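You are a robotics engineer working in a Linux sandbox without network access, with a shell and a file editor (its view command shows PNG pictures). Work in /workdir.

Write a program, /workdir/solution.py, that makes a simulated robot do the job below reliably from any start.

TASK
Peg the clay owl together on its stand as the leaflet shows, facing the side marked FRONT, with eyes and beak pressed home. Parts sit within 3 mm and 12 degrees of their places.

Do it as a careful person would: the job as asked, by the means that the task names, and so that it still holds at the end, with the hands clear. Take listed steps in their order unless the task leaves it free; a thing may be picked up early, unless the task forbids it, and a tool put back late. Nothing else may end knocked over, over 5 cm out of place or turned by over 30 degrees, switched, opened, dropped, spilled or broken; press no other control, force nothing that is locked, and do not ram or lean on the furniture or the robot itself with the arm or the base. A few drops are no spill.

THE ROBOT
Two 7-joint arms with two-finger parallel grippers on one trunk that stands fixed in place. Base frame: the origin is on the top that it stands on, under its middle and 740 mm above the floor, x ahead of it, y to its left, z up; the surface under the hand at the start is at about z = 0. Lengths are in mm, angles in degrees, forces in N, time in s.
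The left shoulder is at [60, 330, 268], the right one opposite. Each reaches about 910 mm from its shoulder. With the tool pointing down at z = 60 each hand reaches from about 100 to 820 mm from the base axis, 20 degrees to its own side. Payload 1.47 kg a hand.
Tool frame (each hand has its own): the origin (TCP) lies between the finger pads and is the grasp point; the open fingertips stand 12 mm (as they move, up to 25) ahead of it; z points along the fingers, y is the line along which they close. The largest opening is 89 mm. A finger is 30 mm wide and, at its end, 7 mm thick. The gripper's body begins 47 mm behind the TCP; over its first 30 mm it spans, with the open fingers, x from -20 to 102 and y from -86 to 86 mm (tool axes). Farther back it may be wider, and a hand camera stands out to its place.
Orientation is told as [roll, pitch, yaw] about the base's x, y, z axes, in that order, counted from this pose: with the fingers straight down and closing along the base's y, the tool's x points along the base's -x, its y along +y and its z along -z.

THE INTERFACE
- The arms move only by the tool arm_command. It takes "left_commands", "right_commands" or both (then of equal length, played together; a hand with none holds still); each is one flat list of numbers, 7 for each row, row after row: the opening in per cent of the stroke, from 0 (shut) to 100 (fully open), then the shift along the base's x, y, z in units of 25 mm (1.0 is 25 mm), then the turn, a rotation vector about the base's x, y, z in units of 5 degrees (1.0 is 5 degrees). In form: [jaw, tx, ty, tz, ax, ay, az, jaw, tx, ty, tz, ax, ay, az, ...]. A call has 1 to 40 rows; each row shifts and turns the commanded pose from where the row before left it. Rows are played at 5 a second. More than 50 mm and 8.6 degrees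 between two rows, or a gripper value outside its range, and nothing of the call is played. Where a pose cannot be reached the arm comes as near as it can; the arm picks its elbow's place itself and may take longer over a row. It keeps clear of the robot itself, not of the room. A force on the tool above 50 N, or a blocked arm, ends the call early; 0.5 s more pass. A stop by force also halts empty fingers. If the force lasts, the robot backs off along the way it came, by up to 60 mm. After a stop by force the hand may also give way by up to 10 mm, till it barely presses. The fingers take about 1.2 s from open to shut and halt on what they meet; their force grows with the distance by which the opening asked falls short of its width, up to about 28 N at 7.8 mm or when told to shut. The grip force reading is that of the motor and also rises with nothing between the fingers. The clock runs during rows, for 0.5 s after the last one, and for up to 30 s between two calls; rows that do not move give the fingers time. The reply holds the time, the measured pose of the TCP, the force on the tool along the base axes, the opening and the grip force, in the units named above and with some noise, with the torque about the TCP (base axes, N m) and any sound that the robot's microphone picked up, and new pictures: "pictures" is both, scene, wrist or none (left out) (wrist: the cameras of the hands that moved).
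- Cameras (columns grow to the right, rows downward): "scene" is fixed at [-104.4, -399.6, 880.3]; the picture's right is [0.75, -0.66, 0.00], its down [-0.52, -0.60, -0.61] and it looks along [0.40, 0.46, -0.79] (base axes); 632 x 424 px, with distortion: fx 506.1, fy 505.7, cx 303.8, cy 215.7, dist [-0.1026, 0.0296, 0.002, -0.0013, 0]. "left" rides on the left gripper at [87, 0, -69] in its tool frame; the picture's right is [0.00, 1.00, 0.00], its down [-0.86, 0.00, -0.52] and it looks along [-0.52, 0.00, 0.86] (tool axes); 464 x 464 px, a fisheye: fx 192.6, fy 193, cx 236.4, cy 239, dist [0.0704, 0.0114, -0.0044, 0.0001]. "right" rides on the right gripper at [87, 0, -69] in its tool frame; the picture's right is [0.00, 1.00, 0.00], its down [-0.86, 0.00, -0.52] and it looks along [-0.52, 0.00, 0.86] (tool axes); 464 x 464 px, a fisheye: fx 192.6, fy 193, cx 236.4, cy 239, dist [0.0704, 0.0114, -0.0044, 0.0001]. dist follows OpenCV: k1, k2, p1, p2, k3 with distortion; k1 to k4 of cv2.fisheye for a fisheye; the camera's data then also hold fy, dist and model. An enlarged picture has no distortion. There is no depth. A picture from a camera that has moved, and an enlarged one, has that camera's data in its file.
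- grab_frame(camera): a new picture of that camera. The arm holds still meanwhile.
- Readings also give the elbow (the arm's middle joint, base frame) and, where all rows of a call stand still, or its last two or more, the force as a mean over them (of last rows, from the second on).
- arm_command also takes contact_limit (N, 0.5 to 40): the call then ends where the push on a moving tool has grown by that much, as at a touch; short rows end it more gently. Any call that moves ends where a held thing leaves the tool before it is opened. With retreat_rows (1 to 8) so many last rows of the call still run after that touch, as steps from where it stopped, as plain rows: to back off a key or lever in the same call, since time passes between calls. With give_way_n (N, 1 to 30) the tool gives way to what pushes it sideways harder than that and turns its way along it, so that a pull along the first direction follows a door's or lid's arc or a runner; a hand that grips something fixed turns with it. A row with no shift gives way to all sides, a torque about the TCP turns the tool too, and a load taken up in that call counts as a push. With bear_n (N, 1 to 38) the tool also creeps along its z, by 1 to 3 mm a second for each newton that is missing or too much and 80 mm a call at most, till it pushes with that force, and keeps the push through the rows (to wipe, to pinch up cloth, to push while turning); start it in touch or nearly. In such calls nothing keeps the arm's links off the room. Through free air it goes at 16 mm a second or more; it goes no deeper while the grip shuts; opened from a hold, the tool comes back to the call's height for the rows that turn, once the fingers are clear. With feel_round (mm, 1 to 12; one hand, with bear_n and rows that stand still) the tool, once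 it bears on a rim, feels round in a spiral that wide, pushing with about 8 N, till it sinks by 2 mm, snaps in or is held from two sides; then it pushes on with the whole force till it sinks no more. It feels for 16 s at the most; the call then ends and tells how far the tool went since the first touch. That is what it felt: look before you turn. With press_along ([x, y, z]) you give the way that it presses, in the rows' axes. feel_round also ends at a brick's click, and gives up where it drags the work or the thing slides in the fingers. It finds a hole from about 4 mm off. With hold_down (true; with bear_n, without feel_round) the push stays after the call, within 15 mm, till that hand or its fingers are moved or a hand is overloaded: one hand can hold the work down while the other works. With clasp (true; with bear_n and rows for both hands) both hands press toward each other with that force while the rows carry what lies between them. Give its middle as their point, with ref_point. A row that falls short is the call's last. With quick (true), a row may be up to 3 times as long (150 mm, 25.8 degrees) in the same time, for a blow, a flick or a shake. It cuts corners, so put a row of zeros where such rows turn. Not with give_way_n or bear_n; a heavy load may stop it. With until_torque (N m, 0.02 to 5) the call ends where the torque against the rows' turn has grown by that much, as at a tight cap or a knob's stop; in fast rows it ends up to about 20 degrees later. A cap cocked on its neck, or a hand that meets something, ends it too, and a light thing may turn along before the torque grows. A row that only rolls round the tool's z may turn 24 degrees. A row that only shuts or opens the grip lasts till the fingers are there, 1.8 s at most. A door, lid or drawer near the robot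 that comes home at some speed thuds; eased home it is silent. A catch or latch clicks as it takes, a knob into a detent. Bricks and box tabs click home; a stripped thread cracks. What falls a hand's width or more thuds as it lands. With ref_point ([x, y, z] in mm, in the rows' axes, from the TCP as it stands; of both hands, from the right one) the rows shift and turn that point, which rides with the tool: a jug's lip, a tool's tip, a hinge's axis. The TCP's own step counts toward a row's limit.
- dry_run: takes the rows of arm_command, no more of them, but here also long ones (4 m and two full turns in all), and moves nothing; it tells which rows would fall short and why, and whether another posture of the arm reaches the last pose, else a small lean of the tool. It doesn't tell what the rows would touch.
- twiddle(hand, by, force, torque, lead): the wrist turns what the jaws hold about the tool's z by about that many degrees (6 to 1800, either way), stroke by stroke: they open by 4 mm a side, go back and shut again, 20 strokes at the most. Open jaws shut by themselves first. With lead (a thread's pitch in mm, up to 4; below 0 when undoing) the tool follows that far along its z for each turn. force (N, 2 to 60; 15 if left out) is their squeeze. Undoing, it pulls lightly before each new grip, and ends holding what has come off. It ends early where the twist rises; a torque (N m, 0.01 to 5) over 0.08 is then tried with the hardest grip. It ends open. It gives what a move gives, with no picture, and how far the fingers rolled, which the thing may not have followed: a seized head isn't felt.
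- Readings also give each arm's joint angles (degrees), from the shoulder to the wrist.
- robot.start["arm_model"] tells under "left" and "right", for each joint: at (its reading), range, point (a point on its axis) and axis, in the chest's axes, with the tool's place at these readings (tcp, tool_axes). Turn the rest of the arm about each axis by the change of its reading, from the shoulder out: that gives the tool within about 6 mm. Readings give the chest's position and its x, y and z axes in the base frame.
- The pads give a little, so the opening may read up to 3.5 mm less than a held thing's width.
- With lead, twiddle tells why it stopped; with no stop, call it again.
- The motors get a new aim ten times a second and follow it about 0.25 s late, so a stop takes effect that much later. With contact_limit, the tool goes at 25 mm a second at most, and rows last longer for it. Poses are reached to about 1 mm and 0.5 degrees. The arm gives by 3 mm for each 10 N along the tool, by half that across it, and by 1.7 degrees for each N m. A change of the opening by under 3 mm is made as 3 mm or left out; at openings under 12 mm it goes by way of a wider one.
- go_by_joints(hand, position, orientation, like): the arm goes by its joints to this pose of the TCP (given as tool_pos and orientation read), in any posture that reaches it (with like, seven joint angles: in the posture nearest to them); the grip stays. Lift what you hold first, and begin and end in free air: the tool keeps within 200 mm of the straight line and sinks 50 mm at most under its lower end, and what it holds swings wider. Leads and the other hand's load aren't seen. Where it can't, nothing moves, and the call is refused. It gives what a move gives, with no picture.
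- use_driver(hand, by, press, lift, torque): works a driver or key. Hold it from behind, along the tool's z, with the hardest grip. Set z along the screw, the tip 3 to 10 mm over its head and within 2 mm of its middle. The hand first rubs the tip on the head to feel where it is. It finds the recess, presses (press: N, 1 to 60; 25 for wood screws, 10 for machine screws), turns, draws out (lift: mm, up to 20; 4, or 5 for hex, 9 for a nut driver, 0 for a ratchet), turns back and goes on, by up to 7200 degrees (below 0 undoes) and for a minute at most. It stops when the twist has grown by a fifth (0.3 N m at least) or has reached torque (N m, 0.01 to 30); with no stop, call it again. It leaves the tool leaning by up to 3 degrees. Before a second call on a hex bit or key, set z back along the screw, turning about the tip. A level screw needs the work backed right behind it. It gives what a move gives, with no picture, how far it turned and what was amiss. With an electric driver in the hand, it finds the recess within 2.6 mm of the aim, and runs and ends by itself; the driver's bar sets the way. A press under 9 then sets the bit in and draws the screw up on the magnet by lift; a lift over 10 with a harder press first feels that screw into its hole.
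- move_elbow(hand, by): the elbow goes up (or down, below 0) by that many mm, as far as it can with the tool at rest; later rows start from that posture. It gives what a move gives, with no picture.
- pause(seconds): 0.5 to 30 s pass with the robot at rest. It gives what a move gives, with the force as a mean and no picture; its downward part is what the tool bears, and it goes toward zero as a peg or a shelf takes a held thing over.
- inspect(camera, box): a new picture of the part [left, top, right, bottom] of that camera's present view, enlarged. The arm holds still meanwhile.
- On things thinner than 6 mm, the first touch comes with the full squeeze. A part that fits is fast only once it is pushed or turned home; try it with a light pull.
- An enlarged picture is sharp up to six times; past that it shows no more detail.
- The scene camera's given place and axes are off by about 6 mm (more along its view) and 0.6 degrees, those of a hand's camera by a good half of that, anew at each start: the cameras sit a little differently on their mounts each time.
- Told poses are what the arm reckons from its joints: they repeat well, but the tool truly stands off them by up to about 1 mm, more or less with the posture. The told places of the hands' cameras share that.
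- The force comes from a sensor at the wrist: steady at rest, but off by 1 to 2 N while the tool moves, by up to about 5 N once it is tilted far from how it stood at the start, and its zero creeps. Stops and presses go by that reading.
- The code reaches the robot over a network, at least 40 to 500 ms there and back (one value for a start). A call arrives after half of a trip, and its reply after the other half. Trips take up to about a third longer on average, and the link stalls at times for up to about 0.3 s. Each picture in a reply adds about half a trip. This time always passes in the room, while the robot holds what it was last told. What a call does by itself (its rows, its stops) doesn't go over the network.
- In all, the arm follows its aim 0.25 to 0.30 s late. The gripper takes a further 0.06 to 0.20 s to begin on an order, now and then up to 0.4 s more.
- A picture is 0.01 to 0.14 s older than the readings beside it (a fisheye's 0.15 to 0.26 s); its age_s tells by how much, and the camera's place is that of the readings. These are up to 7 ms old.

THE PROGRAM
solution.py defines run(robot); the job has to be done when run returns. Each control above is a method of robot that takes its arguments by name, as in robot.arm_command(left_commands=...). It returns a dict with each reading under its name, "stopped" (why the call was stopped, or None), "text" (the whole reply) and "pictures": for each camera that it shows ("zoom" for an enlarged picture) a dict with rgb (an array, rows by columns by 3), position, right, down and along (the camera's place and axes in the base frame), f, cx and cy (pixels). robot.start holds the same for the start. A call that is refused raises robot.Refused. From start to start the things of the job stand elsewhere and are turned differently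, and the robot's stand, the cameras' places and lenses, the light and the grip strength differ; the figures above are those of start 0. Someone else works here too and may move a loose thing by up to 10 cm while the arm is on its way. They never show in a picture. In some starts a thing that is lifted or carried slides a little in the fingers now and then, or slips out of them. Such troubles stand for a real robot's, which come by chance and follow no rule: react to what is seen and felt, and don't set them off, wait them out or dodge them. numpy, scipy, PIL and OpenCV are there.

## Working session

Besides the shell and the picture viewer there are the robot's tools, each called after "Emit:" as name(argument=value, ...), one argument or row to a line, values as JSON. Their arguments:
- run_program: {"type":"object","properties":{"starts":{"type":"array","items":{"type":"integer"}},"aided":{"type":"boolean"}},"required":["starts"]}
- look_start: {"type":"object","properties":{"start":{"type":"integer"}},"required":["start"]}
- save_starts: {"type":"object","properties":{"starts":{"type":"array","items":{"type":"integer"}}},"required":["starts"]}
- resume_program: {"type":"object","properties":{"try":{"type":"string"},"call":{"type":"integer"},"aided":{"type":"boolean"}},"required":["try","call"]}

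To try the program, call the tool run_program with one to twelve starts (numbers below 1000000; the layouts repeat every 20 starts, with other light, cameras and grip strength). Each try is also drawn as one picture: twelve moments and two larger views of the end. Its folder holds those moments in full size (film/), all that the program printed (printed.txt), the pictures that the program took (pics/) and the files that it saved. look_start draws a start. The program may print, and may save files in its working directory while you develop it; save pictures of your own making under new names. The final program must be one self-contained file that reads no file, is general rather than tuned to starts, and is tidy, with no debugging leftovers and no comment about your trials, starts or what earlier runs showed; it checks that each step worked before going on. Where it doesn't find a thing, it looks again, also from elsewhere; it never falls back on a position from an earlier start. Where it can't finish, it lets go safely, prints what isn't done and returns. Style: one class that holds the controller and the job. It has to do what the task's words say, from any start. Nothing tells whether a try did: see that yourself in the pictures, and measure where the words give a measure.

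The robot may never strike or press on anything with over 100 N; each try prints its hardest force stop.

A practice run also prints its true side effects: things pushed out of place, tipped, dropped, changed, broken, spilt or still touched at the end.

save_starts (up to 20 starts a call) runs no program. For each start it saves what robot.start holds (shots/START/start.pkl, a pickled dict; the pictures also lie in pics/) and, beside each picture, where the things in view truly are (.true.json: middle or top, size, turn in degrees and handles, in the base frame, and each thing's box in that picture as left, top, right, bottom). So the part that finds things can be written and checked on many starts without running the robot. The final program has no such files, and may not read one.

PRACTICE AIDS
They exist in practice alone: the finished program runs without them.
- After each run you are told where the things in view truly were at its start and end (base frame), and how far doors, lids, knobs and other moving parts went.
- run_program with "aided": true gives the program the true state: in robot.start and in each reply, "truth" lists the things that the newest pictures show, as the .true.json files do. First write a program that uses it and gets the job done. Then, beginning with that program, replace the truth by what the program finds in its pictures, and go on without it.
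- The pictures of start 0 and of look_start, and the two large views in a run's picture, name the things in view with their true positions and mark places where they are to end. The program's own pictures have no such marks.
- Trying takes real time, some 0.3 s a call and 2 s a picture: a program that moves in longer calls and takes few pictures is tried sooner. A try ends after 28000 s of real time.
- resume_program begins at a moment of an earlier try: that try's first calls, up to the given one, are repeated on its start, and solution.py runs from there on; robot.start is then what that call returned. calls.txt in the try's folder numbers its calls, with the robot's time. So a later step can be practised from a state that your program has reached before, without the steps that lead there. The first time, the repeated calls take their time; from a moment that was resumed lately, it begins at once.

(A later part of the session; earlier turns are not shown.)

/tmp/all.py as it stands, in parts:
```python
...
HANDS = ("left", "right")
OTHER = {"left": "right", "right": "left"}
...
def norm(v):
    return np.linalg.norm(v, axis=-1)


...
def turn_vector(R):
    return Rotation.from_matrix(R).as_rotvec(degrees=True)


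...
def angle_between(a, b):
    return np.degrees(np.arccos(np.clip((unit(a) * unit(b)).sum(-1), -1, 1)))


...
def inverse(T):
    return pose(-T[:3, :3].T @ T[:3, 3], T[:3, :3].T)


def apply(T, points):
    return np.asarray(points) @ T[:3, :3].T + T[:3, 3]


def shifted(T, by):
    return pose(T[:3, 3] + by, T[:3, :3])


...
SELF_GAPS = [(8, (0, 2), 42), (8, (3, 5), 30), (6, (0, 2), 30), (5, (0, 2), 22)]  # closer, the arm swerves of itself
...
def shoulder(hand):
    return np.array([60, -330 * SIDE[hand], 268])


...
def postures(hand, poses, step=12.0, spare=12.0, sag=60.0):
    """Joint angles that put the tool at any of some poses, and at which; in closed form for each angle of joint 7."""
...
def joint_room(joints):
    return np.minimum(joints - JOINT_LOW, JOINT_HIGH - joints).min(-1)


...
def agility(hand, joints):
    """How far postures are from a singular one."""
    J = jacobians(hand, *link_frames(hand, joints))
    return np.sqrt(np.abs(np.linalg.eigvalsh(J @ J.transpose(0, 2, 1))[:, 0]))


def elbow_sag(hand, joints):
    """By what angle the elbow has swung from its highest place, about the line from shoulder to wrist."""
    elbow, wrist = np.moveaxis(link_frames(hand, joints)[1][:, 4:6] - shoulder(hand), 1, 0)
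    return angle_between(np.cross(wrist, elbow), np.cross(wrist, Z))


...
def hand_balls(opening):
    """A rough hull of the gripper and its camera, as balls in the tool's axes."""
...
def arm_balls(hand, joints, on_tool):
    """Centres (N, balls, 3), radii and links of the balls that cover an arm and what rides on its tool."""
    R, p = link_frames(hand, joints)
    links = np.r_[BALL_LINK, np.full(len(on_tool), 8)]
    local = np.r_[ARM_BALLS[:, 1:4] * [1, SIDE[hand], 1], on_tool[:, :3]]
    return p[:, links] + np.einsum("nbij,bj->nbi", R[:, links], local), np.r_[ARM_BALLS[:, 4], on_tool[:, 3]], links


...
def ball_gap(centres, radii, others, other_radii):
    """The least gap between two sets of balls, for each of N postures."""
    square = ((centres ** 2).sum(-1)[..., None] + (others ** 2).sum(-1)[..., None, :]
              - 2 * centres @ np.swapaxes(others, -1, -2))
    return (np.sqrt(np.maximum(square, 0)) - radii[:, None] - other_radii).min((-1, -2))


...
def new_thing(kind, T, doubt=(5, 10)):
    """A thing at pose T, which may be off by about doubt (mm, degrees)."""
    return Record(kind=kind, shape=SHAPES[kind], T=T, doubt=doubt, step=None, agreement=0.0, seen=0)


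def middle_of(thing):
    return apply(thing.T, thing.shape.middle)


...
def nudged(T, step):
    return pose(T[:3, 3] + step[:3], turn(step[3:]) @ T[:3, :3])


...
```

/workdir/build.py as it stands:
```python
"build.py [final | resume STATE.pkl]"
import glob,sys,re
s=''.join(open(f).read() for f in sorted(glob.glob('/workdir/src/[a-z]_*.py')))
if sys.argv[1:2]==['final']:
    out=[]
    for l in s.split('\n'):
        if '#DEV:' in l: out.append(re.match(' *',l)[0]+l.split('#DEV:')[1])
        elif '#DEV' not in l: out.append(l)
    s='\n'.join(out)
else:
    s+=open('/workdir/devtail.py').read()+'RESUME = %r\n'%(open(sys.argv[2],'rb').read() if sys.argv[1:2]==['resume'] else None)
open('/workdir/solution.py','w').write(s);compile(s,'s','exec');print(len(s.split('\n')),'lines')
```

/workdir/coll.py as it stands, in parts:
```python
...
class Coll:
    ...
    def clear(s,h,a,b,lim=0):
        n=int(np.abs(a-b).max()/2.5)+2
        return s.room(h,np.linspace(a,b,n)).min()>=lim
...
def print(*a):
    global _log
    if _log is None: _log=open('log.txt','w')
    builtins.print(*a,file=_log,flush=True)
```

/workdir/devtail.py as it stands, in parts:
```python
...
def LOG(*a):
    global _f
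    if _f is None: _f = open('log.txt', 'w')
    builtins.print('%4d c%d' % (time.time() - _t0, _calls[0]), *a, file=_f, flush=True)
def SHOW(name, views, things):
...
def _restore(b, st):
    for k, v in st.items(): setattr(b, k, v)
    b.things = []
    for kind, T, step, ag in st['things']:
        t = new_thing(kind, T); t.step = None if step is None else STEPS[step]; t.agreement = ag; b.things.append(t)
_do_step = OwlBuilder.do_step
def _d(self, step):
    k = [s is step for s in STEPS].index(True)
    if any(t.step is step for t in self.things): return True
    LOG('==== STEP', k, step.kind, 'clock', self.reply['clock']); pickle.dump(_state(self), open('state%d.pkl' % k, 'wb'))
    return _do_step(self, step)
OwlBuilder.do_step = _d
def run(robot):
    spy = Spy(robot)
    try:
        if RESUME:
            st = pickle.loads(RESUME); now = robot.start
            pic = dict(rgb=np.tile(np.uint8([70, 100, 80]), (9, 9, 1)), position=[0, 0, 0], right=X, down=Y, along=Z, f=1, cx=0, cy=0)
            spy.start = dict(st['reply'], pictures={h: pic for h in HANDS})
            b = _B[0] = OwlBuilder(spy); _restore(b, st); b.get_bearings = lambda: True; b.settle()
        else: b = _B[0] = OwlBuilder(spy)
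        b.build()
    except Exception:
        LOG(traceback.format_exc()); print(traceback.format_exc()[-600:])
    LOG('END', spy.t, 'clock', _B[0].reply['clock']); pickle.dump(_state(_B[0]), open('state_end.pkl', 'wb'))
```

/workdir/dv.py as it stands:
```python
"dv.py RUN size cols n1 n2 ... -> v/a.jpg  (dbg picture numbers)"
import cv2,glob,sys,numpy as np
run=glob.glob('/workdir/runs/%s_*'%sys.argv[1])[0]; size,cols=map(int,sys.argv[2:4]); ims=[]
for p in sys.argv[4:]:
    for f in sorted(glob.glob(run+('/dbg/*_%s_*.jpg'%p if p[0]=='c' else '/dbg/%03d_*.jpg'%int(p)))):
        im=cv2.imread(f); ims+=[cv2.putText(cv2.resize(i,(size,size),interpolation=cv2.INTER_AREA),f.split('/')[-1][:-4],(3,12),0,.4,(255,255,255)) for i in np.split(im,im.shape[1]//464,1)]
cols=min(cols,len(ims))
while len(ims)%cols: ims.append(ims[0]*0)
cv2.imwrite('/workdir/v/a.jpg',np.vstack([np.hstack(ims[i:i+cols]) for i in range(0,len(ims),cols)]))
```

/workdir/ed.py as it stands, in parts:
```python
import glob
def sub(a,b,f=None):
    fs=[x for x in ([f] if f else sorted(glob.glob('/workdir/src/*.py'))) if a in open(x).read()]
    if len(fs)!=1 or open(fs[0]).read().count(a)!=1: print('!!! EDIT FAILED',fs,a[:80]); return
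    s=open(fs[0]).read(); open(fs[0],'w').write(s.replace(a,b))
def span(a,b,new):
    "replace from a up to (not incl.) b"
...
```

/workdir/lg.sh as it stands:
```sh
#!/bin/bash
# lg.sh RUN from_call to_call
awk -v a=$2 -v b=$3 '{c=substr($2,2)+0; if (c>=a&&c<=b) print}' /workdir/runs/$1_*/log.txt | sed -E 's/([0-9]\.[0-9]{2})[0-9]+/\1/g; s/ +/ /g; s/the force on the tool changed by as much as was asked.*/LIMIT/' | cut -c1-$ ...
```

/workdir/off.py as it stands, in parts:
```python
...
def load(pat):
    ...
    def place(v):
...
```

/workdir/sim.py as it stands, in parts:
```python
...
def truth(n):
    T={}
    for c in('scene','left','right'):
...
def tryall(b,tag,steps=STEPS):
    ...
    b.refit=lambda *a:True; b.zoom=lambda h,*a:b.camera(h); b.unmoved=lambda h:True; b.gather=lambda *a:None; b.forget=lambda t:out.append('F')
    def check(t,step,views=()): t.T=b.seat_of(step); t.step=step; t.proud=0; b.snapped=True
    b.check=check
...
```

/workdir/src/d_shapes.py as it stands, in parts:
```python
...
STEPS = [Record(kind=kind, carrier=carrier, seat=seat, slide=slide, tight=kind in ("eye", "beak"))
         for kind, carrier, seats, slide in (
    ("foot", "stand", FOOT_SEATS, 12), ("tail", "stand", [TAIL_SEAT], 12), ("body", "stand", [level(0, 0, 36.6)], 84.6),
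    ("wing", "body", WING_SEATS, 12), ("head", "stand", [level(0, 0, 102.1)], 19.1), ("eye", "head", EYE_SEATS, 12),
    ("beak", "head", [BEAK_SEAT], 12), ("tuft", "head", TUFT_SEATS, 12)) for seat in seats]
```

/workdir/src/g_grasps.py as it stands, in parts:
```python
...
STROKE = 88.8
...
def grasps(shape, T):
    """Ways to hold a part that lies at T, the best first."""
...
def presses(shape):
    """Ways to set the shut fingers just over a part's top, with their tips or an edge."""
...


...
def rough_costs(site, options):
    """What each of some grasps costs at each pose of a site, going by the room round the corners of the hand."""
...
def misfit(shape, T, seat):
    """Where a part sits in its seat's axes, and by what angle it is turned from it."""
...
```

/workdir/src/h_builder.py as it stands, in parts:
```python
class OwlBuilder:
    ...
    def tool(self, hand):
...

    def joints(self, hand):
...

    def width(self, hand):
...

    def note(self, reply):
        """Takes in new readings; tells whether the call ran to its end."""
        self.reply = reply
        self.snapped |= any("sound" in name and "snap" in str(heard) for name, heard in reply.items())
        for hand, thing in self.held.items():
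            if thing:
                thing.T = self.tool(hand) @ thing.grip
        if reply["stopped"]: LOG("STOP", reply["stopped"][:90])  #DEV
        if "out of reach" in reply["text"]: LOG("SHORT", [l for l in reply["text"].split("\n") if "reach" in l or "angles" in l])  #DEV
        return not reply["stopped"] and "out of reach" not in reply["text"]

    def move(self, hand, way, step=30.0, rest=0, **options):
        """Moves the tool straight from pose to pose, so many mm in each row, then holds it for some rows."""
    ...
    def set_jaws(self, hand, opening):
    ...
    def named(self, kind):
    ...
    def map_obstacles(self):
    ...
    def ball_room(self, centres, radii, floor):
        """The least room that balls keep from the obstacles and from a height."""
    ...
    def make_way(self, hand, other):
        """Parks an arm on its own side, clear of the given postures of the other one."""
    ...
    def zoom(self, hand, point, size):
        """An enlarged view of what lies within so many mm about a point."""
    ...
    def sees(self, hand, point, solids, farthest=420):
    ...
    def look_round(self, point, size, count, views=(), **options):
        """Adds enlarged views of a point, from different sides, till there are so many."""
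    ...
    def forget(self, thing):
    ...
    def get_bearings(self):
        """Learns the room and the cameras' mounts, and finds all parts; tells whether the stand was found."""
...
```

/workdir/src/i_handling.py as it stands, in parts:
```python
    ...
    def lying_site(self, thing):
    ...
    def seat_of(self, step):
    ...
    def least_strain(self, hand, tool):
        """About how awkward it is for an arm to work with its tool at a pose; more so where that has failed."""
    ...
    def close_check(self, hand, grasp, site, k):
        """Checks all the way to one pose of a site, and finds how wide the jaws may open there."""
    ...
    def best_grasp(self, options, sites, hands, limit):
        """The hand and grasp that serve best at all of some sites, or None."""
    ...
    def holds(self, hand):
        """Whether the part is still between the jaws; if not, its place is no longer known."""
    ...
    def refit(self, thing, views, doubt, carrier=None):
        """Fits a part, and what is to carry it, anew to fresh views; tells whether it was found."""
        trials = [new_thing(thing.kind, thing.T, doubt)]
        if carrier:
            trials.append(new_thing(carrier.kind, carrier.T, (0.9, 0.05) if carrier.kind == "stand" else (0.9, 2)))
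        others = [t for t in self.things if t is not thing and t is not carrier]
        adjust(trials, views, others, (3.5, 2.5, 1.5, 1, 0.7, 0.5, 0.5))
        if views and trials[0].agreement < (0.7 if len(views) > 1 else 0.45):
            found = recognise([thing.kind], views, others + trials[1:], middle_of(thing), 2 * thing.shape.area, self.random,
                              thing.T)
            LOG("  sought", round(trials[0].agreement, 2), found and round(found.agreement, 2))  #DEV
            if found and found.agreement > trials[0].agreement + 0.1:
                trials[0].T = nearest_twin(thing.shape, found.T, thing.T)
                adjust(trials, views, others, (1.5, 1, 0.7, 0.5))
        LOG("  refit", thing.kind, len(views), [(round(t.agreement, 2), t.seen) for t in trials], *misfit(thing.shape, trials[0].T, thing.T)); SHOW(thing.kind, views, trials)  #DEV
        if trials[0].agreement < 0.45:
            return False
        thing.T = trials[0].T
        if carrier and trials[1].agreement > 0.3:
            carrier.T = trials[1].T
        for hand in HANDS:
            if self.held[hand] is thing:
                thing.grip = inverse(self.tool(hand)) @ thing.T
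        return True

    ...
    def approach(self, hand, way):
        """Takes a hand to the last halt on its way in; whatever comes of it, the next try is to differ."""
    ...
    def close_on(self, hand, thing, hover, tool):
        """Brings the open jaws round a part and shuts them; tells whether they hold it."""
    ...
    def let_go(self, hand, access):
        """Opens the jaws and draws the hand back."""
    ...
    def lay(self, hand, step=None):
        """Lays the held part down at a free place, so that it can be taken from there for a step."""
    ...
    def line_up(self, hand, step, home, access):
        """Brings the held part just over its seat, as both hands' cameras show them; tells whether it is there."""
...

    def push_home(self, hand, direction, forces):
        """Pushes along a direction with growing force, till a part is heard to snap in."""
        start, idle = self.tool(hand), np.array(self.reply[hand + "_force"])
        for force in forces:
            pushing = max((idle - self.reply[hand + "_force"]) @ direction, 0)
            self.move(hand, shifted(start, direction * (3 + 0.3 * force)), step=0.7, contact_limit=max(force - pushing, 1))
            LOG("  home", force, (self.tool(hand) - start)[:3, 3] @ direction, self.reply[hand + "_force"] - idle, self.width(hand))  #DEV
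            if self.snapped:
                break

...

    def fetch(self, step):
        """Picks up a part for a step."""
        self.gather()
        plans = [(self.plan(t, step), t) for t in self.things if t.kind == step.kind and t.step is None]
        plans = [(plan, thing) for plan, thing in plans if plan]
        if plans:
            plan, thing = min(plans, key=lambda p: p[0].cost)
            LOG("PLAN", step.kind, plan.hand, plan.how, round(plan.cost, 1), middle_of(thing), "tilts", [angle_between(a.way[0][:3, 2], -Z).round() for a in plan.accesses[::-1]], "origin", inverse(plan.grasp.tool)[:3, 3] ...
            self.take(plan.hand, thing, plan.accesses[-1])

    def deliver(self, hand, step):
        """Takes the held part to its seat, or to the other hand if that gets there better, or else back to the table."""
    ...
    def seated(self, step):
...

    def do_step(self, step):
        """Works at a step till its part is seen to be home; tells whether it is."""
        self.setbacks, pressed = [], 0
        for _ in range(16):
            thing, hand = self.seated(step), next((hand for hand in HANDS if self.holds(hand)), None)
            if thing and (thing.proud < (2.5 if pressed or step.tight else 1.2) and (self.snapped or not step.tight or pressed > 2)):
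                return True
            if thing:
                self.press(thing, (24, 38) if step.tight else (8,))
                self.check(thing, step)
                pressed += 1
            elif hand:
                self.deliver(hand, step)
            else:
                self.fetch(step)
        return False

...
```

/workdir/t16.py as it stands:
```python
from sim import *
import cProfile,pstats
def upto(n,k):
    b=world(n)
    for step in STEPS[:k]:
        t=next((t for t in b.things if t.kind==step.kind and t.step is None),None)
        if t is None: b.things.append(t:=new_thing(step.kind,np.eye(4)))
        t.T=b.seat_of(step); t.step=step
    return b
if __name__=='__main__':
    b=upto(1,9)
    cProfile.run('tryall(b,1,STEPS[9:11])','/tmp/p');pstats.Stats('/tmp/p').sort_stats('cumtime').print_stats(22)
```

```bash
cd /workdir && ./lg.sh 013 24 63 140 | grep "STOP\|push\|home"; ./lg.sh 011 463 464; ./lg.sh 011 512 513;  python3 dv.py 013 300 4 c26 c28 c30 c35
```

```text
 49 c25 push 6 [-0.34 -0.57 1.36] 0.33 [0.5, 3.1, 3.0] 12.7
 52 c27 push 12 [-0.35 -0.54 1.06] 0.11 [-7.1, 4.2, 3.7] 12.7
 57 c29 push 24 [ 0.05 -0.49 0.15] 0.27 [-16.2, 4.7, 5.0] 12.7
 62 c31 home 14 1.99 [-10.5 2.7 -0.3] 12.7
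 66 c32 STOP stopped in row 11 (left hand): LIMIT
 66 c32 home 24 1.69 [18.1 -2.8 -2. ] 12.7
 72 c33 home 34 1.90 [-4.1 -0.1 -0.7] 12.7
 101 c48 home 24 1.00 [-22.4 0.6 3.1] 0.0
 106 c49 STOP stopped in row 12 (left hand): LIMIT
 106 c49 home 38 0.68 [-3.1 0.9 0.7] 0.0
 130 c62 home 24 0.82 [-17.6 1.6 5.1] 0.0
 137 c63 STOP stopped in row 18 (left hand): LIMIT
 137 c63 home 38 0.66 [-1.7 0.4 0.8] 0.0
 825 c464 SOUND snap
 825 c464 pressed [0.41 0.3 7.13] [-26.0, 7.0, 9.4]
 923 c513 SOUND snap
 923 c513 pressed [-1.25 -2.53 4.93] [-28.4, -1.9, 8.6]
```

View /workdir/v/a.jpg

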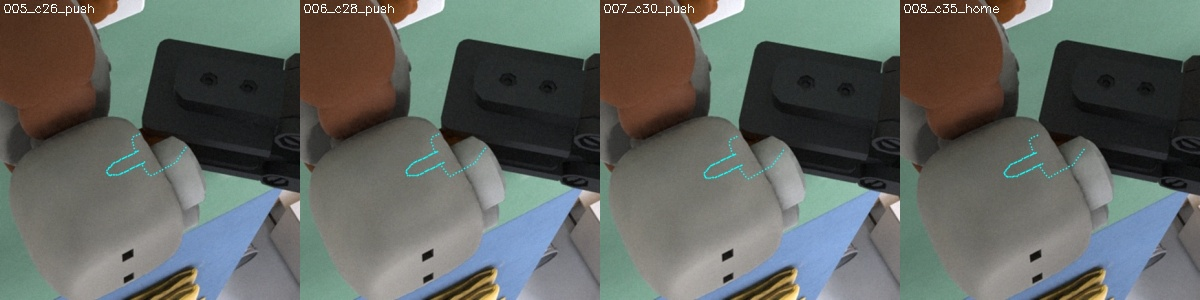

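```bash
cd /workdir && python3 - <<'EOF'
from ed import *
sub("""any("sound" in name and "snap" in str(heard) for name, heard in reply.items())""",'''"snap" in str(reply.get("heard"))''')
sub("                thing.T = self.tool(hand) @ thing.grip\n","                self.place(thing, self.tool(hand) @ thing.grip)\n")
sub("    def note(self, reply):",'''    def place(self, thing, T):
        """Notes a thing's new pose; the parts that it carries go along."""
        for part in self.things:
            if part.step and part.step.carrier == thing.kind:
                self.place(part, T @ inverse(thing.T) @ part.T)
        thing.T = T

    def note(self, reply):''')
sub("""        thing.T = trials[0].T
        if carrier and trials[1].agreement > 0.3:
            carrier.T = trials[1].T
""","""        if carrier and trials[1].agreement > 0.3:
            self.place(carrier, trials[1].T)
        self.place(thing, trials[0].T)
""")
sub("step=None, agreement=0.0, seen=0)","step=None, agreement=0.0, seen=0, snapped=False, pressed=0)")
span("    def push_home(self","    def fetch(self",'''    def push(self, hand, direction, travel, force):
        """Pushes so far along a direction, or till a force is reached; then takes the load off the arm."""
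        goal = shifted(self.tool(hand), direction * travel)
        if self.move(hand, goal, step=2 if force < 10 else 1.2, contact_limit=force):
            lag = (goal - self.tool(hand))[:3, 3] @ direction
            if lag > 1.5:
                self.move(hand, shifted(self.tool(hand), -direction * (lag - 1)))

    def push_home(self, hand, thing):
        """Pushes on a tight part with growing force, till it is heard to snap in."""
        for force in (20, 30, 39):
            if not self.snapped:
                self.push(hand, -thing.T[:3, 2], 3 + 0.6 * force, force)
                LOG("  home", force, self.reply[hand + "_force"], self.width(hand))  #DEV
        thing.snapped = self.snapped

    def insert(self, hand, step, access):
        """Sets the held part into its seat and lets go, or comes back out with it."""
        thing, home = self.held[hand], inverse(self.seat_of(step)) @ access.T
        if not self.approach(hand, access.way):
            return
        proud, self.snapped = step.slide + 3.5, False
        if self.holds(hand) and self.line_up(hand, step, home, access):
            seat = self.seat_of(step)
            for force, beyond in ((6, 0.5), (12, 2), (20, 5)):
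                self.push(hand, -seat[:3, 2], proud - home[2, 3] + beyond, force)
                proud = misfit(thing.shape, thing.T, seat)[0][2]
                LOG("  push", force, *misfit(thing.shape, thing.T, seat), self.reply[hand + "_force"], self.width(hand)); SHOW("push", [self.zoom(OTHER[hand], middle_of(thing), 90)], [thing])  #DEV
                if proud < home[2, 3] + (3 if step.tight else 1) or force > 6 and proud > step.slide - 3:
                    break
        if proud > min(step.slide - 5, 20):
            self.move(hand, access.way[1], step=5)
            self.move(hand, access.way[2], rest=1)
            return
        if step.tight:
            self.push_home(hand, thing)
        self.let_go(hand, access)
        views = [self.zoom(h, middle_of(thing), 2 * thing.shape.reach + 45) for h in HANDS if self.sees(h, middle_of(thing), [])]
        self.check(thing, step, views)

    def sits(self, thing, step):
        """Whether a part, as last seen, is in a step's seat, home or not."""
        off, turned = misfit(thing.shape, thing.T, self.seat_of(step))
        return norm(off[:2]) < 2.8 and turned < 11 and -3 < off[2] < step.slide - 3

    def check(self, thing, step, views=()):
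        """Looks whether a part is in its seat; if not, it has to be found anew."""
        for count in (2, 3):
            views = self.look_round(middle_of(thing), 2 * thing.shape.reach + 45, count, views, heights=(20, 40), but=thing)
            found = self.refit(thing, views, (1.5, 4), self.named(step.carrier))
            LOG("  SEATED" if found else "  UNSEEN", thing.kind, *misfit(thing.shape, thing.T, self.seat_of(step)))  #DEV
            if found and self.sits(thing, step):
                thing.step = step
                return
            views = ()
        self.forget(thing)

    def press(self, thing):
        """Presses a seated part home with the shut fingers."""
        self.map_obstacles()
        site, proud = self.lying_site(thing), misfit(thing.shape, thing.T, self.seat_of(thing.step))[0][2]
        site.outs = 12 * site.poses[:, :3, 2]
        plan = self.best_grasp(presses(thing.shape), [site], HANDS, 45)
        LOG("  PRESS", plan and (plan.hand, round(plan.cost, 1), plan.accesses[0].way[0][:3, 2]))  #DEV
        thing.pressed += 1
        if plan:
            hand, way, self.snapped = plan.hand, plan.accesses[0].way, False
            self.set_jaws(hand, 0)
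            if self.approach(hand, way):
                self.push(hand, -thing.T[:3, 2], proud + 19, 8)
                if thing.step.tight:
                    self.push_home(hand, thing)
                self.move(hand, way[1], step=4)
                self.move(hand, way[2], rest=1)
            self.set_jaws(hand, STROKE)

    def straighten(self, thing):
        """Grips a seated part that has turned in its play, and turns it back."""
        self.map_obstacles()
        plan = self.best_grasp(grasps(thing.shape, thing.T), [self.lying_site(thing)], HANDS, 30)
        LOG("  STRAIGHTEN", thing.kind, plan and (plan.hand, round(plan.cost, 1)))  #DEV
        if plan:
            hand, access = plan.hand, plan.accesses[0]
            self.set_jaws(hand, access.opening)
            if self.approach(hand, access.way):
                if self.close_on(hand, thing, access.way[1], access.way[0]):
                    yaw = turn_vector(self.seat_of(thing.step)[:3, :3] @ thing.T[:3, :3].T) * Z
                    self.move(hand, nudged(thing.T, np.r_[0, 0, 0, yaw]) @ inverse(thing.grip), rest=2, contact_limit=15)
                self.let_go(hand, access)

''')
span("    def do_step(self","def run(robot)",'''    def is_home(self, step):
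        thing = self.seated(step)
        if not thing:
            return False
        proud = misfit(thing.shape, thing.T, self.seat_of(step))[0][2]
        if step.tight:
            return thing.snapped and proud < 2.5 or thing.pressed > 1 and proud < 1.2
        return proud < (2.5 if thing.pressed else 1.3)

    def do_step(self, step):
        """Works at a step till its part is seen to be home; tells whether it is."""
        self.setbacks = []
        for _ in range(24):
            thing, hand = self.seated(step), next((hand for hand in HANDS if self.holds(hand)), None)
            if self.is_home(step) or not self.named(step.carrier):
                break
            if thing:
                self.press(thing)
                self.check(thing, step)
            elif hand:
                self.deliver(hand, step)
            else:
                self.fetch(step)
        return self.is_home(step)

    def review(self):
        """Turns the head straight and looks the whole owl over; tells whether all parts are home."""
        head = self.named("head")
        for _ in range(2):
            if head is self.named("head") and misfit(head.shape, head.T, self.seat_of(head.step))[1] > 2.5:
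                self.straighten(head)
                self.check(head, head.step)
        views = self.look_round(apply(self.named("stand").T, 95 * Z), 170, 4, heights=(20, 35))
        for step in STEPS:
            if self.seated(step) and self.named(step.carrier):
                self.check(self.seated(step), step, views)
        return all(self.is_home(step) for step in STEPS)

    def leave(self):
        """Empties the hands and takes them clear."""
        for hand in HANDS:
            if self.holds(hand):
                self.lay(hand)
        self.map_obstacles()
        for hand in HANDS:
            self.make_way(hand, None)

    def build(self):
        try:
            for _ in range(2) if self.get_bearings() else ():
                if not all(self.do_step(step) for step in STEPS) or self.review():
                    break
        except self.robot.Refused as refusal:
            print("A call was refused:", refusal)
        self.leave()
        left = [step.kind for step in STEPS if not self.is_home(step)]
        print("Not done: " + ", ".join(left) if left else "The owl is pegged together.")


''')
sub("""        if not thing:
            return False
        proud =""","""        if not thing or not self.named(step.carrier):
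            return False
        proud =""")
s=open('sim.py').read().replace("t.proud=0; b.snapped=True","t.snapped=True")
open('sim.py','w').write(s)
s=open('devtail.py').read().replace("t.agreement = ag;","t.agreement = ag; t.snapped = True;").replace("    if any(t.step is step for t in self.things): return True","    if self.is_home(step): return True")
open('devtail.py','w').write(s)
EOF
python3 build.py; cat > t17.py <<'EOF'
from t16 import *
from collections import Counter
def why(b,t):
    b.map_obstacles(); site=b.lying_site(t); G=grasps(t.shape,t.T); R=rough_costs(site,G)
    ok=[g for g,r in zip(G,R) if r.min()<np.inf]
    print(t.kind,middle_of(t),'z axis',t.T[:3,2],len(G),'rough ok',len(ok),'near',[(o.kind,middle_of(o).round().tolist()) for o in b.things if o is not t and o.step is None and norm(middle_of(o)-middle_of(t))<110])
    for h in HANDS:
        s=[g for g in ok if b.least_strain(h,t.T@g.tool)<np.inf]
        print('  ',h,'reach',len(s),Counter(round(angle_between((t.T@g.tool)[:3,2],-Z)) for g in s).most_common(4),'full',sum(bool(a:=b.close_check(h,g,site,0)) and a.cost<99 for g in s[:60]))
if __name__=='__main__':
  for n,k,kind,p in((0,10,'tuft',(180,-306,6)),(11,4,'wing',(92,214,6)),(3,4,'wing',(220,25,6)),(10,10,'tuft',(293,88,8))):
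    b=upto(n,0)
    why(b,min((t for t in b.things if t.kind==kind),key=lambda t:norm(middle_of(t)-p)))
EOF
python3 t17.py; grep -ho "[a-z]* NONE@[^]]*" /tmp/s1.txt /tmp/s2.txt | grep "^[a-z]" | sort | uniq -c
```

```text
2252 lines
tuft [ 180.   -306.      6.07] z axis [ 0.09 -0.99 -0.09] 335 rough ok 281 near []
   left reach 0 [] full 0
   right reach 0 [] full 0
wing [ 92.   214.     6.27] z axis [-0.89 -0.17  0.42] 1150 rough ok 396 near []
   left reach 0 [] full 0
   right reach 0 [] full 0
wing [220.    25.     6.27] z axis [ 0.44 -0.79  0.42] 1150 rough ok 0 near [('stand', [310.0, 0.0, 61.0]), ('tuft', [194.0, -60.0, 6.0])]
   left reach 0 [] full 0
   right reach 0 [] full 0
tuft [293.    88.     8.41] z axis [-0.91 -0.03 -0.42] 669 rough ok 0 near [('stand', [310.0, 0.0, 61.0]), ('wing', [399.0, 91.0, 8.0])]
   left reach 0 [] full 0
   right reach 0 [] full 0
      2 foot NONE@[  54. -201.    9.
      2 tuft NONE@[ 180. -306.    6.
      2 tuft NONE@[293.  88.   8.
      2 wing NONE@[ 92. 214.   6.
      2 wing NONE@[220.  25.   6.
```

```bash
cd /workdir && cat > t18.py <<'EOF'
from t16 import *
def terms(b,hand,J):
    c,r,l=arm_balls(hand,J,hand_balls(40)); out={}
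    k=(l>=2)&(l<8); m=np.select([l==8,l==6],[10,12],32)
    out['obst']=b.ball_room(c[:,k],(r+m)[k],10); out['lim']=joint_room(J)-12; out['agil']=300*(agility(hand,J)-.095); out['sag']=65-elbow_sag(hand,J)
    for link,(f,la),gap in SELF_GAPS:
        a,bb=l==link,(f<=l)&(l<=la); out[link,f,la]=ball_gap(c[:,a],r[a],c[:,bb],r[bb])-gap
    t,tr,tl=arm_balls(OTHER[hand],b.joints(OTHER[hand]),hand_balls(40))
    for i in(0,1): out['other',i]=ball_gap(c,r,t[0,tl==i],tr[tl==i])-42
    return out
for n,kind,p in((0,'tuft',(180,-306,6)),(11,'wing',(92,214,6))):
    b=upto(n,0); t=min((t for t in b.things if t.kind==kind),key=lambda t:norm(middle_of(t)-p))
    b.map_obstacles(); site=b.lying_site(t); G=grasps(t.shape,t.T); R=rough_costs(site,G)
    P=np.array([t.T@g.tool for g,r in zip(G,R) if r.min()<np.inf])
    for h in HANDS:
        J,w=postures(h,P)
        if not len(J): print(n,h,'no postures');continue
        T=terms(b,h,J); m=np.min(list(T.values()),0); i=m.argmax()
        print(n,h,P[w[i]][:3,2],{k:round(v[i]) for k,v in T.items()})
print(sorted((round(min(norm(np.array(t['centre'][:2])-shoulder(h)[:2]) for h in HANDS)),n,t['name']) for n in range(20) for t in truth(n))[:12])
EOF
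python3 t18.py; grep -n "foot NONE" /tmp/s1.txt /tmp/s2.txt | cut -c1-30; python3 - <<'EOF'
import pickle,collections
d,d2,_,_=pickle.load(open('/workdir/runs/008_start1/exp.pkl','rb')) if 0 else (0,0,0,0)
EOF
grep -h "out of reach\|fall short\|short" runs/00[6-9]_start1/printed.txt runs/010_start1/printed.txt | cut -c1-260 | sort | uniq | head -5
```

```text
0 left [ 0.08 -0.9  -0.42] {'obst': 0, 'lim': 2, 'agil': 94, 'sag': 47, (8, 0, 2): 336, (8, 3, 5): 43, (6, 0, 2): 228, (5, 0, 2): 163, ('other', 0): -3, ('other', 1): 41}
0 right [ 0.08 -0.9  -0.42] {'obst': 18, 'lim': 11, 'agil': 64, 'sag': 37, (8, 0, 2): -3, (8, 3, 5): 46, (6, 0, 2): 104, (5, 0, 2): 93, ('other', 0): 261, ('other', 1): 269}
11 left [-0.89 -0.17 -0.42] {'obst': 18, 'lim': 1, 'agil': 54, 'sag': 34, (8, 0, 2): -16, (8, 3, 5): 45, (6, 0, 2): 89, (5, 0, 2): 90, ('other', 0): 407, ('other', 1): 367}
11 right [-0.89 -0.17 -0.42] {'obst': 18, 'lim': 13, 'agil': 53, 'sag': 25, (8, 0, 2): 320, (8, 3, 5): 41, (6, 0, 2): 345, (5, 0, 2): 225, ('other', 0): -16, ('other', 1): 29}
[(119, 8, 'owl eye'), (120, 11, 'owl wing'), (122, 0, 'ear tuft'), (125, 3, 'owl eye'), (129, 7, 'owl head'), (129, 19, 'owl foot'), (131, 4, 'owl head'), (141, 5, 'owl head'), (144, 16, 'owl tail'), (145, 2, 'owl eye'), (145, 11, 'owl head'), (147, 17, 'owl wing')]
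/tmp/s2.txt:10:19 | foot NONE@
0.2228083610534668 dict_keys(['stopped', 'text', 'right hand would fall short', 'truth', 'pictures']) right hand would fall short: row 2, 3, 4, 5, 6, 7, 8, 9, 10, 11 (row 2: the arm would meet the robot's body; short by 3.0 mm and 0.0 degrees; no clear posture
[-1, 0, 0] 0.16590166091918945 right hand would fall short: row 1, 2, 3, 4, 5, 6, 7, 8, 9, 10 (row 1: the arm would meet the robot's body; short by 10.0 mm and 0.0 degrees; no clear posture reaches the last pose from here; it does with the tool turned by [-29.
[0, -1, 0] 0.1553347110748291 right hand would fall short: row 1, 2, 3, 4, 5, 6, 7, 8, 9, 10 (row 1: the arm would meet the robot's body; short by 10.0 mm and 0.0 degrees; no clear posture reaches the last pose from here; it does with the tool turned by [-12.0
right hand out of reach, approached as far as the arm can: row 2 (row 2: the arm would meet the robot's body; short by 3.0 mm and 0.0 degrees)
```

Emit:
run_program(
  starts=[0,3,10,11,2,5],
  aided=true,
)

```text
start 0: the program ran to its end; ended at 1100 s after 507 calls; force stops 0; side effects: none; picture: runs/014_start0/film.png
truly, at the start (base frame, mm): owl body middle [307.0, 199.0, 33.0], turned 78.0 degrees; owl head middle [203.0, 206.0, 20.0], turned -68.0 degrees; ear tuft middle [467.0, -16.0, 6.0], turned -44.0 degrees; owl foot middle [471.0, 174.0, 8.0], turned -81.0 degrees; owl wing middle [513.0, 382.0, 6.0], turned -160.0 degrees; ear tuft middle [180.0, -306.0, 6.0], turned 5.0 degrees; owl foot middle [297.0, -208.0, 8.0], turned 119.0 degrees; owl wing middle [160.0, 75.0, 6.0], turned 119.0 degrees; owl tail middle [249.0, -97.0, 6.0], turned 86.0 degrees; owl eye middle [365.0, -234.0, 21.0], turned -83.0 degrees; owl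 eye middle [371.0, -283.0, 21.0], turned -83.0 degrees; owl beak middle [411.0, -228.0, 26.0], turned -83.0 degrees; tall peg block middle [423.0, 250.0, 27.0], turned -90.0 degrees; owl leaflet middle [625.0, 82.0, 133.0], turned -90.0 degrees; low peg block middle [384.0, -206.0, 11.0], turned -83.0 degrees
truly, at the end (base frame, mm): owl body middle [360.0, 50.0, 69.0], turned -91.0 degrees; owl head middle [363.0, 50.0, 122.0], turned -84.0 degrees; ear tuft middle [359.0, 63.0, 146.0], turned 96.0 degrees; owl foot middle [323.0, 33.0, 37.0], turned -70.0 degrees; owl wing middle [360.0, 73.0, 73.0], turned 90.0 degrees; ear tuft middle [180.0, -306.0, 6.0], turned 5.0 degrees; owl foot middle [322.0, 67.0, 37.0], turned -110.0 degrees; owl wing middle [360.0, 26.0, 73.0], turned -90.0 degrees; owl tail middle [394.0, 50.0, 46.0], turned 91.0 degrees; owl eye middle [343.0, 36.0, 126.0], turned -84.0 degrees; owl eye middle [341.0, 60.0, 126.0], turned 96.0 degrees; owl beak middle [338.0, 48.0, 111.0], turned 96.0 degrees; tall peg block middle [423.0, 250.0, 27.0], turned -90.0 degrees; low peg block middle [383.0, -206.0, 11.0], turned -83.0 degrees
Not done: tuft

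start 3: the program ran to its end; ended at 469 s after 205 calls; force stops 0; side effects: none; picture: runs/014_start3/film.png
truly, at the start (base frame, mm): owl body middle [463.0, 293.0, 33.0], turned -52.0 degrees; owl head middle [167.0, 144.0, 20.0], turned -115.0 degrees; ear tuft middle [167.0, -116.0, 6.0], turned 11.0 degrees; owl foot middle [367.0, -126.0, 8.0], turned -113.0 degrees; owl wing middle [220.0, 25.0, 7.0], turned 119.0 degrees; ear tuft middle [194.0, -60.0, 6.0], turned -24.0 degrees; owl foot middle [457.0, -309.0, 8.0], turned 87.0 degrees; owl wing middle [252.0, 235.0, 6.0], turned 174.0 degrees; owl tail middle [327.0, -409.0, 6.0], turned -99.0 degrees; owl eye middle [268.0, -275.0, 21.0], turned -90.0 degrees; owl eye middle [143.0, -424.0, 11.0], turned 48.0 degrees; owl beak middle [315.0, -275.0, 26.0], turned -90.0 degrees; owl leaflet middle [536.0, -35.0, 133.0], turned -86.0 degrees; low peg block middle [290.0, -250.0, 11.0], turned -90.0 degrees; tall peg block middle [373.0, 200.0, 27.0], turned -90.0 degrees
truly, at the end (base frame, mm): owl body middle [463.0, 293.0, 33.0], turned -52.0 degrees; owl head middle [167.0, 144.0, 20.0], turned -115.0 degrees; ear tuft middle [167.0, -116.0, 6.0], turned 11.0 degrees; owl foot middle [273.0, 17.0, 37.0], turned -110.0 degrees; owl wing middle [220.0, 25.0, 7.0], turned 119.0 degrees; ear tuft middle [194.0, -60.0, 6.0], turned -24.0 degrees; owl foot middle [298.0, -137.0, 12.0], turned 98.0 degrees; owl wing middle [252.0, 235.0, 6.0], turned 174.0 degrees; owl tail middle [327.0, -409.0, 6.0], turned -99.0 degrees; owl eye middle [268.0, -275.0, 21.0], turned -90.0 degrees; owl eye middle [143.0, -424.0, 11.0], turned 48.0 degrees; owl beak middle [315.0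, -275.0, 26.0], turned -90.0 degrees; low peg block middle [290.0, -250.0, 11.0], turned -90.0 degrees; tall peg block middle [373.0, 200.0, 27.0], turned -90.0 degrees
Not done: foot, tail, body, wing, wing, head, eye, eye, beak, tuft, tuft

start 10: the program ran to its end; ended at 1143 s after 480 calls; force stops 0; side effects: ow wing0 is still touched; picture: runs/014_start10/film.png
truly, at the start (base frame, mm): owl body middle [106.0, -15.0, 33.0], turned 35.0 degrees; owl head middle [269.0, 302.0, 20.0], turned -103.0 degrees; ear tuft middle [293.0, 88.0, 8.0], turned -88.0 degrees; owl foot middle [408.0, -68.0, 12.0], turned 104.0 degrees; owl wing middle [399.0, 91.0, 8.0], turned 71.0 degrees; ear tuft middle [63.0, -148.0, 6.0], turned 175.0 degrees; owl foot middle [428.0, 0.0, 8.0], turned 152.0 degrees; owl wing middle [181.0, 216.0, 6.0], turned 155.0 degrees; owl tail middle [190.0, -130.0, 6.0], turned 46.0 degrees; owl eye middle [306.0, -245.0, 21.0], turned -78.0 degrees; owl eye middle [241.0, -403.0, 11.0], turned 177.0 degrees; owl beak middle [352.0, -236.0, 26.0], turned -78.0 degrees; owl leaflet middle [569.0, -34.0, 133.0], turned -94.0 degrees; low peg block middle [323.0, -216.0, 11.0], turned -78.0 degrees; tall peg block middle [373.0, 200.0, 27.0], turned -90.0 degrees
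truly, at the end (base frame, mm): owl body middle [310.0, 0.0, 69.0], turned -90.0 degrees; owl head middle [269.0, 302.0, 20.0], turned -103.0 degrees; ear tuft middle [293.0, 88.0, 8.0], turned -88.0 degrees; owl foot middle [273.0, 17.0, 37.0], turned -110.0 degrees; owl wing middle [391.0, 458.0, 217.0], turned -1.0 degrees; ear tuft middle [63.0, -148.0, 6.0], turned 175.0 degrees; owl foot middle [273.0, -17.0, 37.0], turned -69.0 degrees; owl wing middle [311.0, 23.0, 73.0], turned 90.0 degrees; owl tail middle [344.0, 0.0, 46.0], turned 89.0 degrees; owl eye middle [306.0, -245.0, 21.0], turned -78.0 degrees; owl eye middle [241.0, -403.0, 11.0], turned 177.0 degrees; owl beak middle [352.0, -236.0, 26.0], turned -78.0 degrees; tall peg block middle [373.0, 200.0, 27.0], turned -90.0 degrees
Not done: wing, head, eye, eye, beak, tuft, tuft

start 11: the program ran to its end; ended at 854 s after 317 calls; force stops 0; side effects: none; picture: runs/014_start11/film.png
truly, at the start (base frame, mm): owl body middle [322.0, 345.0, 33.0], turned -175.0 degrees; owl head middle [197.0, 283.0, 20.0], turned -91.0 degrees; ear tuft middle [279.0, -381.0, 6.0], turned -71.0 degrees; owl foot middle [495.0, -300.0, 8.0], turned 67.0 degrees; owl wing middle [419.0, 46.0, 14.0], turned 120.0 degrees; ear tuft middle [139.0, -36.0, 6.0], turned 33.0 degrees; owl foot middle [382.0, -260.0, 8.0], turned 56.0 degrees; owl wing middle [92.0, 214.0, 6.0], turned 11.0 degrees; owl tail middle [156.0, 53.0, 6.0], turned -30.0 degrees; owl eye middle [213.0, -231.0, 21.0], turned -97.0 degrees; owl eye middle [207.0, -280.0, 21.0], turned -97.0 degrees; owl beak middle [260.0, -236.0, 26.0], turned -97.0 degrees; low peg block middle [238.0, -209.0, 11.0], turned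 -97.0 degrees; owl leaflet middle [574.0, 74.0, 133.0], turned -93.0 degrees; tall peg block middle [373.0, 200.0, 27.0], turned -90.0 degrees
truly, at the end (base frame, mm): owl body middle [310.0, 0.0, 69.0], turned -91.0 degrees; owl head middle [197.0, 283.0, 20.0], turned -91.0 degrees; ear tuft middle [279.0, -381.0, 6.0], turned -71.0 degrees; owl foot middle [273.0, -17.0, 37.0], turned -70.0 degrees; owl wing middle [311.0, 24.0, 73.0], turned 90.0 degrees; ear tuft middle [139.0, -36.0, 6.0], turned 33.0 degrees; owl foot middle [273.0, 17.0, 37.0], turned -110.0 degrees; owl wing middle [92.0, 214.0, 6.0], turned 11.0 degrees; owl tail middle [344.0, 0.0, 46.0], turned 90.0 degrees; owl eye middle [213.0, -231.0, 21.0], turned -97.0 degrees; owl eye middle [207.0, -280.0, 21.0], turned -97.0 degrees; tall peg block middle [373.0, 200.0, 27.0], turned -90.0 degrees
Not done: wing, head, eye, eye, beak, tuft, tuft

start 2: the program ran to its end; ended at 1080 s after 512 calls; force stops 0; side effects: ow body is still touched; picture: runs/014_start2/film.png
truly, at the start (base frame, mm): owl body middle [160.0, -42.0, 33.0], turned 89.0 degrees; owl head middle [228.0, 141.0, 20.0], turned -60.0 degrees; ear tuft middle [320.0, 119.0, 6.0], turned 128.0 degrees; owl foot middle [310.0, -163.0, 8.0], turned 69.0 degrees; owl wing middle [324.0, 30.0, 20.0], turned 66.0 degrees; ear tuft middle [434.0, -445.0, 6.0], turned 93.0 degrees; owl foot middle [210.0, -88.0, 8.0], turned -125.0 degrees; owl wing middle [395.0, -275.0, 6.0], turned 153.0 degrees; owl tail middle [428.0, -255.0, 6.0], turned -3.0 degrees; owl eye middle [205.0, -335.0, 21.0], turned -77.0 degrees; owl eye middle [207.0, -458.0, 7.0], turned -108.0 degrees; owl beak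 middle [251.0, -325.0, 26.0], turned -77.0 degrees; owl leaflet middle [612.0, -83.0, 133.0], turned -89.0 degrees; tall peg block middle [423.0, 150.0, 27.0], turned -90.0 degrees; low peg block middle [221.0, -306.0, 11.0], turned -77.0 degrees
truly, at the end (base frame, mm): owl body middle [400.0, 458.0, 378.0], turned -180.0 degrees; owl head middle [228.0, 141.0, 20.0], turned -60.0 degrees; ear tuft middle [320.0, 119.0, 6.0], turned 128.0 degrees; owl foot middle [323.0, -33.0, 37.0], turned -110.0 degrees; owl wing middle [324.0, 30.0, 20.0], turned 66.0 degrees; ear tuft middle [434.0, -445.0, 6.0], turned 93.0 degrees; owl foot middle [323.0, -67.0, 37.0], turned -70.0 degrees; owl wing middle [396.0, -275.0, 6.0], turned 151.0 degrees; owl tail middle [394.0, -50.0, 46.0], turned 90.0 degrees; owl eye middle [205.0, -335.0, 21.0], turned -77.0 degrees; owl eye middle [207.0, -458.0, 7.0], turned -108.0 degrees; owl beak middle [251.0, -325.0, 26.0], turned -77.0 degrees
Not done: body, wing, wing, head, eye, eye, beak, tuft, tuft

start 5: the program ran to its end; ended at 1610 s after 661 calls; force stops 0; side effects: none; picture: runs/014_start5/film.png
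truly, at the start (base frame, mm): owl body middle [115.0, 131.0, 33.0], turned 47.0 degrees; owl head middle [195.0, 288.0, 20.0], turned -63.0 degrees; ear tuft middle [299.0, -129.0, 6.0], turned -115.0 degrees; owl foot middle [175.0, 21.0, 8.0], turned 124.0 degrees; owl wing middle [173.0, 497.0, 6.0], turned -116.0 degrees; ear tuft middle [377.0, -91.0, 6.0], turned -50.0 degrees; owl foot middle [450.0, 134.0, 12.0], turned -97.0 degrees; owl wing middle [368.0, -13.0, 6.0], turned -70.0 degrees; owl tail middle [205.0, 188.0, 6.0], turned -48.0 degrees; owl eye middle [125.0, -169.0, 21.0], turned -111.0 degrees; owl eye middle [215.0, -337.0, 11.0], turned 97.0 degrees; owl beak middle [168.0, -186.0, 26.0], turned -111.0 degrees; owl leaflet middle [579.0, 90.0, 133.0], turned -90.0 degrees; tall peg block middle [373.0, 300.0, 27.0], turned -90.0 degrees; low peg block middle [154.0, -154.0, 11.0], turned -111.0 degrees
truly, at the end (base frame, mm): owl body middle [310.0, 100.0, 69.0], turned -90.0 degrees; owl head middle [313.0, 100.0, 122.0], turned -87.0 degrees; ear tuft middle [311.0, 86.0, 146.0], turned 94.0 degrees; owl foot middle [273.0, 117.0, 37.0], turned -110.0 degrees; owl wing middle [310.0, 123.0, 73.0], turned 90.0 degrees; ear tuft middle [309.0, 113.0, 146.0], turned -88.0 degrees; owl foot middle [273.0, 83.0, 37.0], turned -70.0 degrees; owl wing middle [310.0, 76.0, 73.0], turned -90.0 degrees; owl tail middle [344.0, 100.0, 46.0], turned -90.0 degrees; owl eye middle [291.0, 110.0, 126.0], turned -87.0 degrees; owl eye middle [293.0, 87.0, 126.0], turned 93.0 degrees; owl beak middle [288.0, 98.0, 111.0], turned -87.0 degrees; low peg block middle [154.0, -153.0, 11.0], turned -111.0 degrees; owl leaflet middle [579.0, 90.0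, 133.0], turned -90.0 degrees
The owl is pegged together.
```

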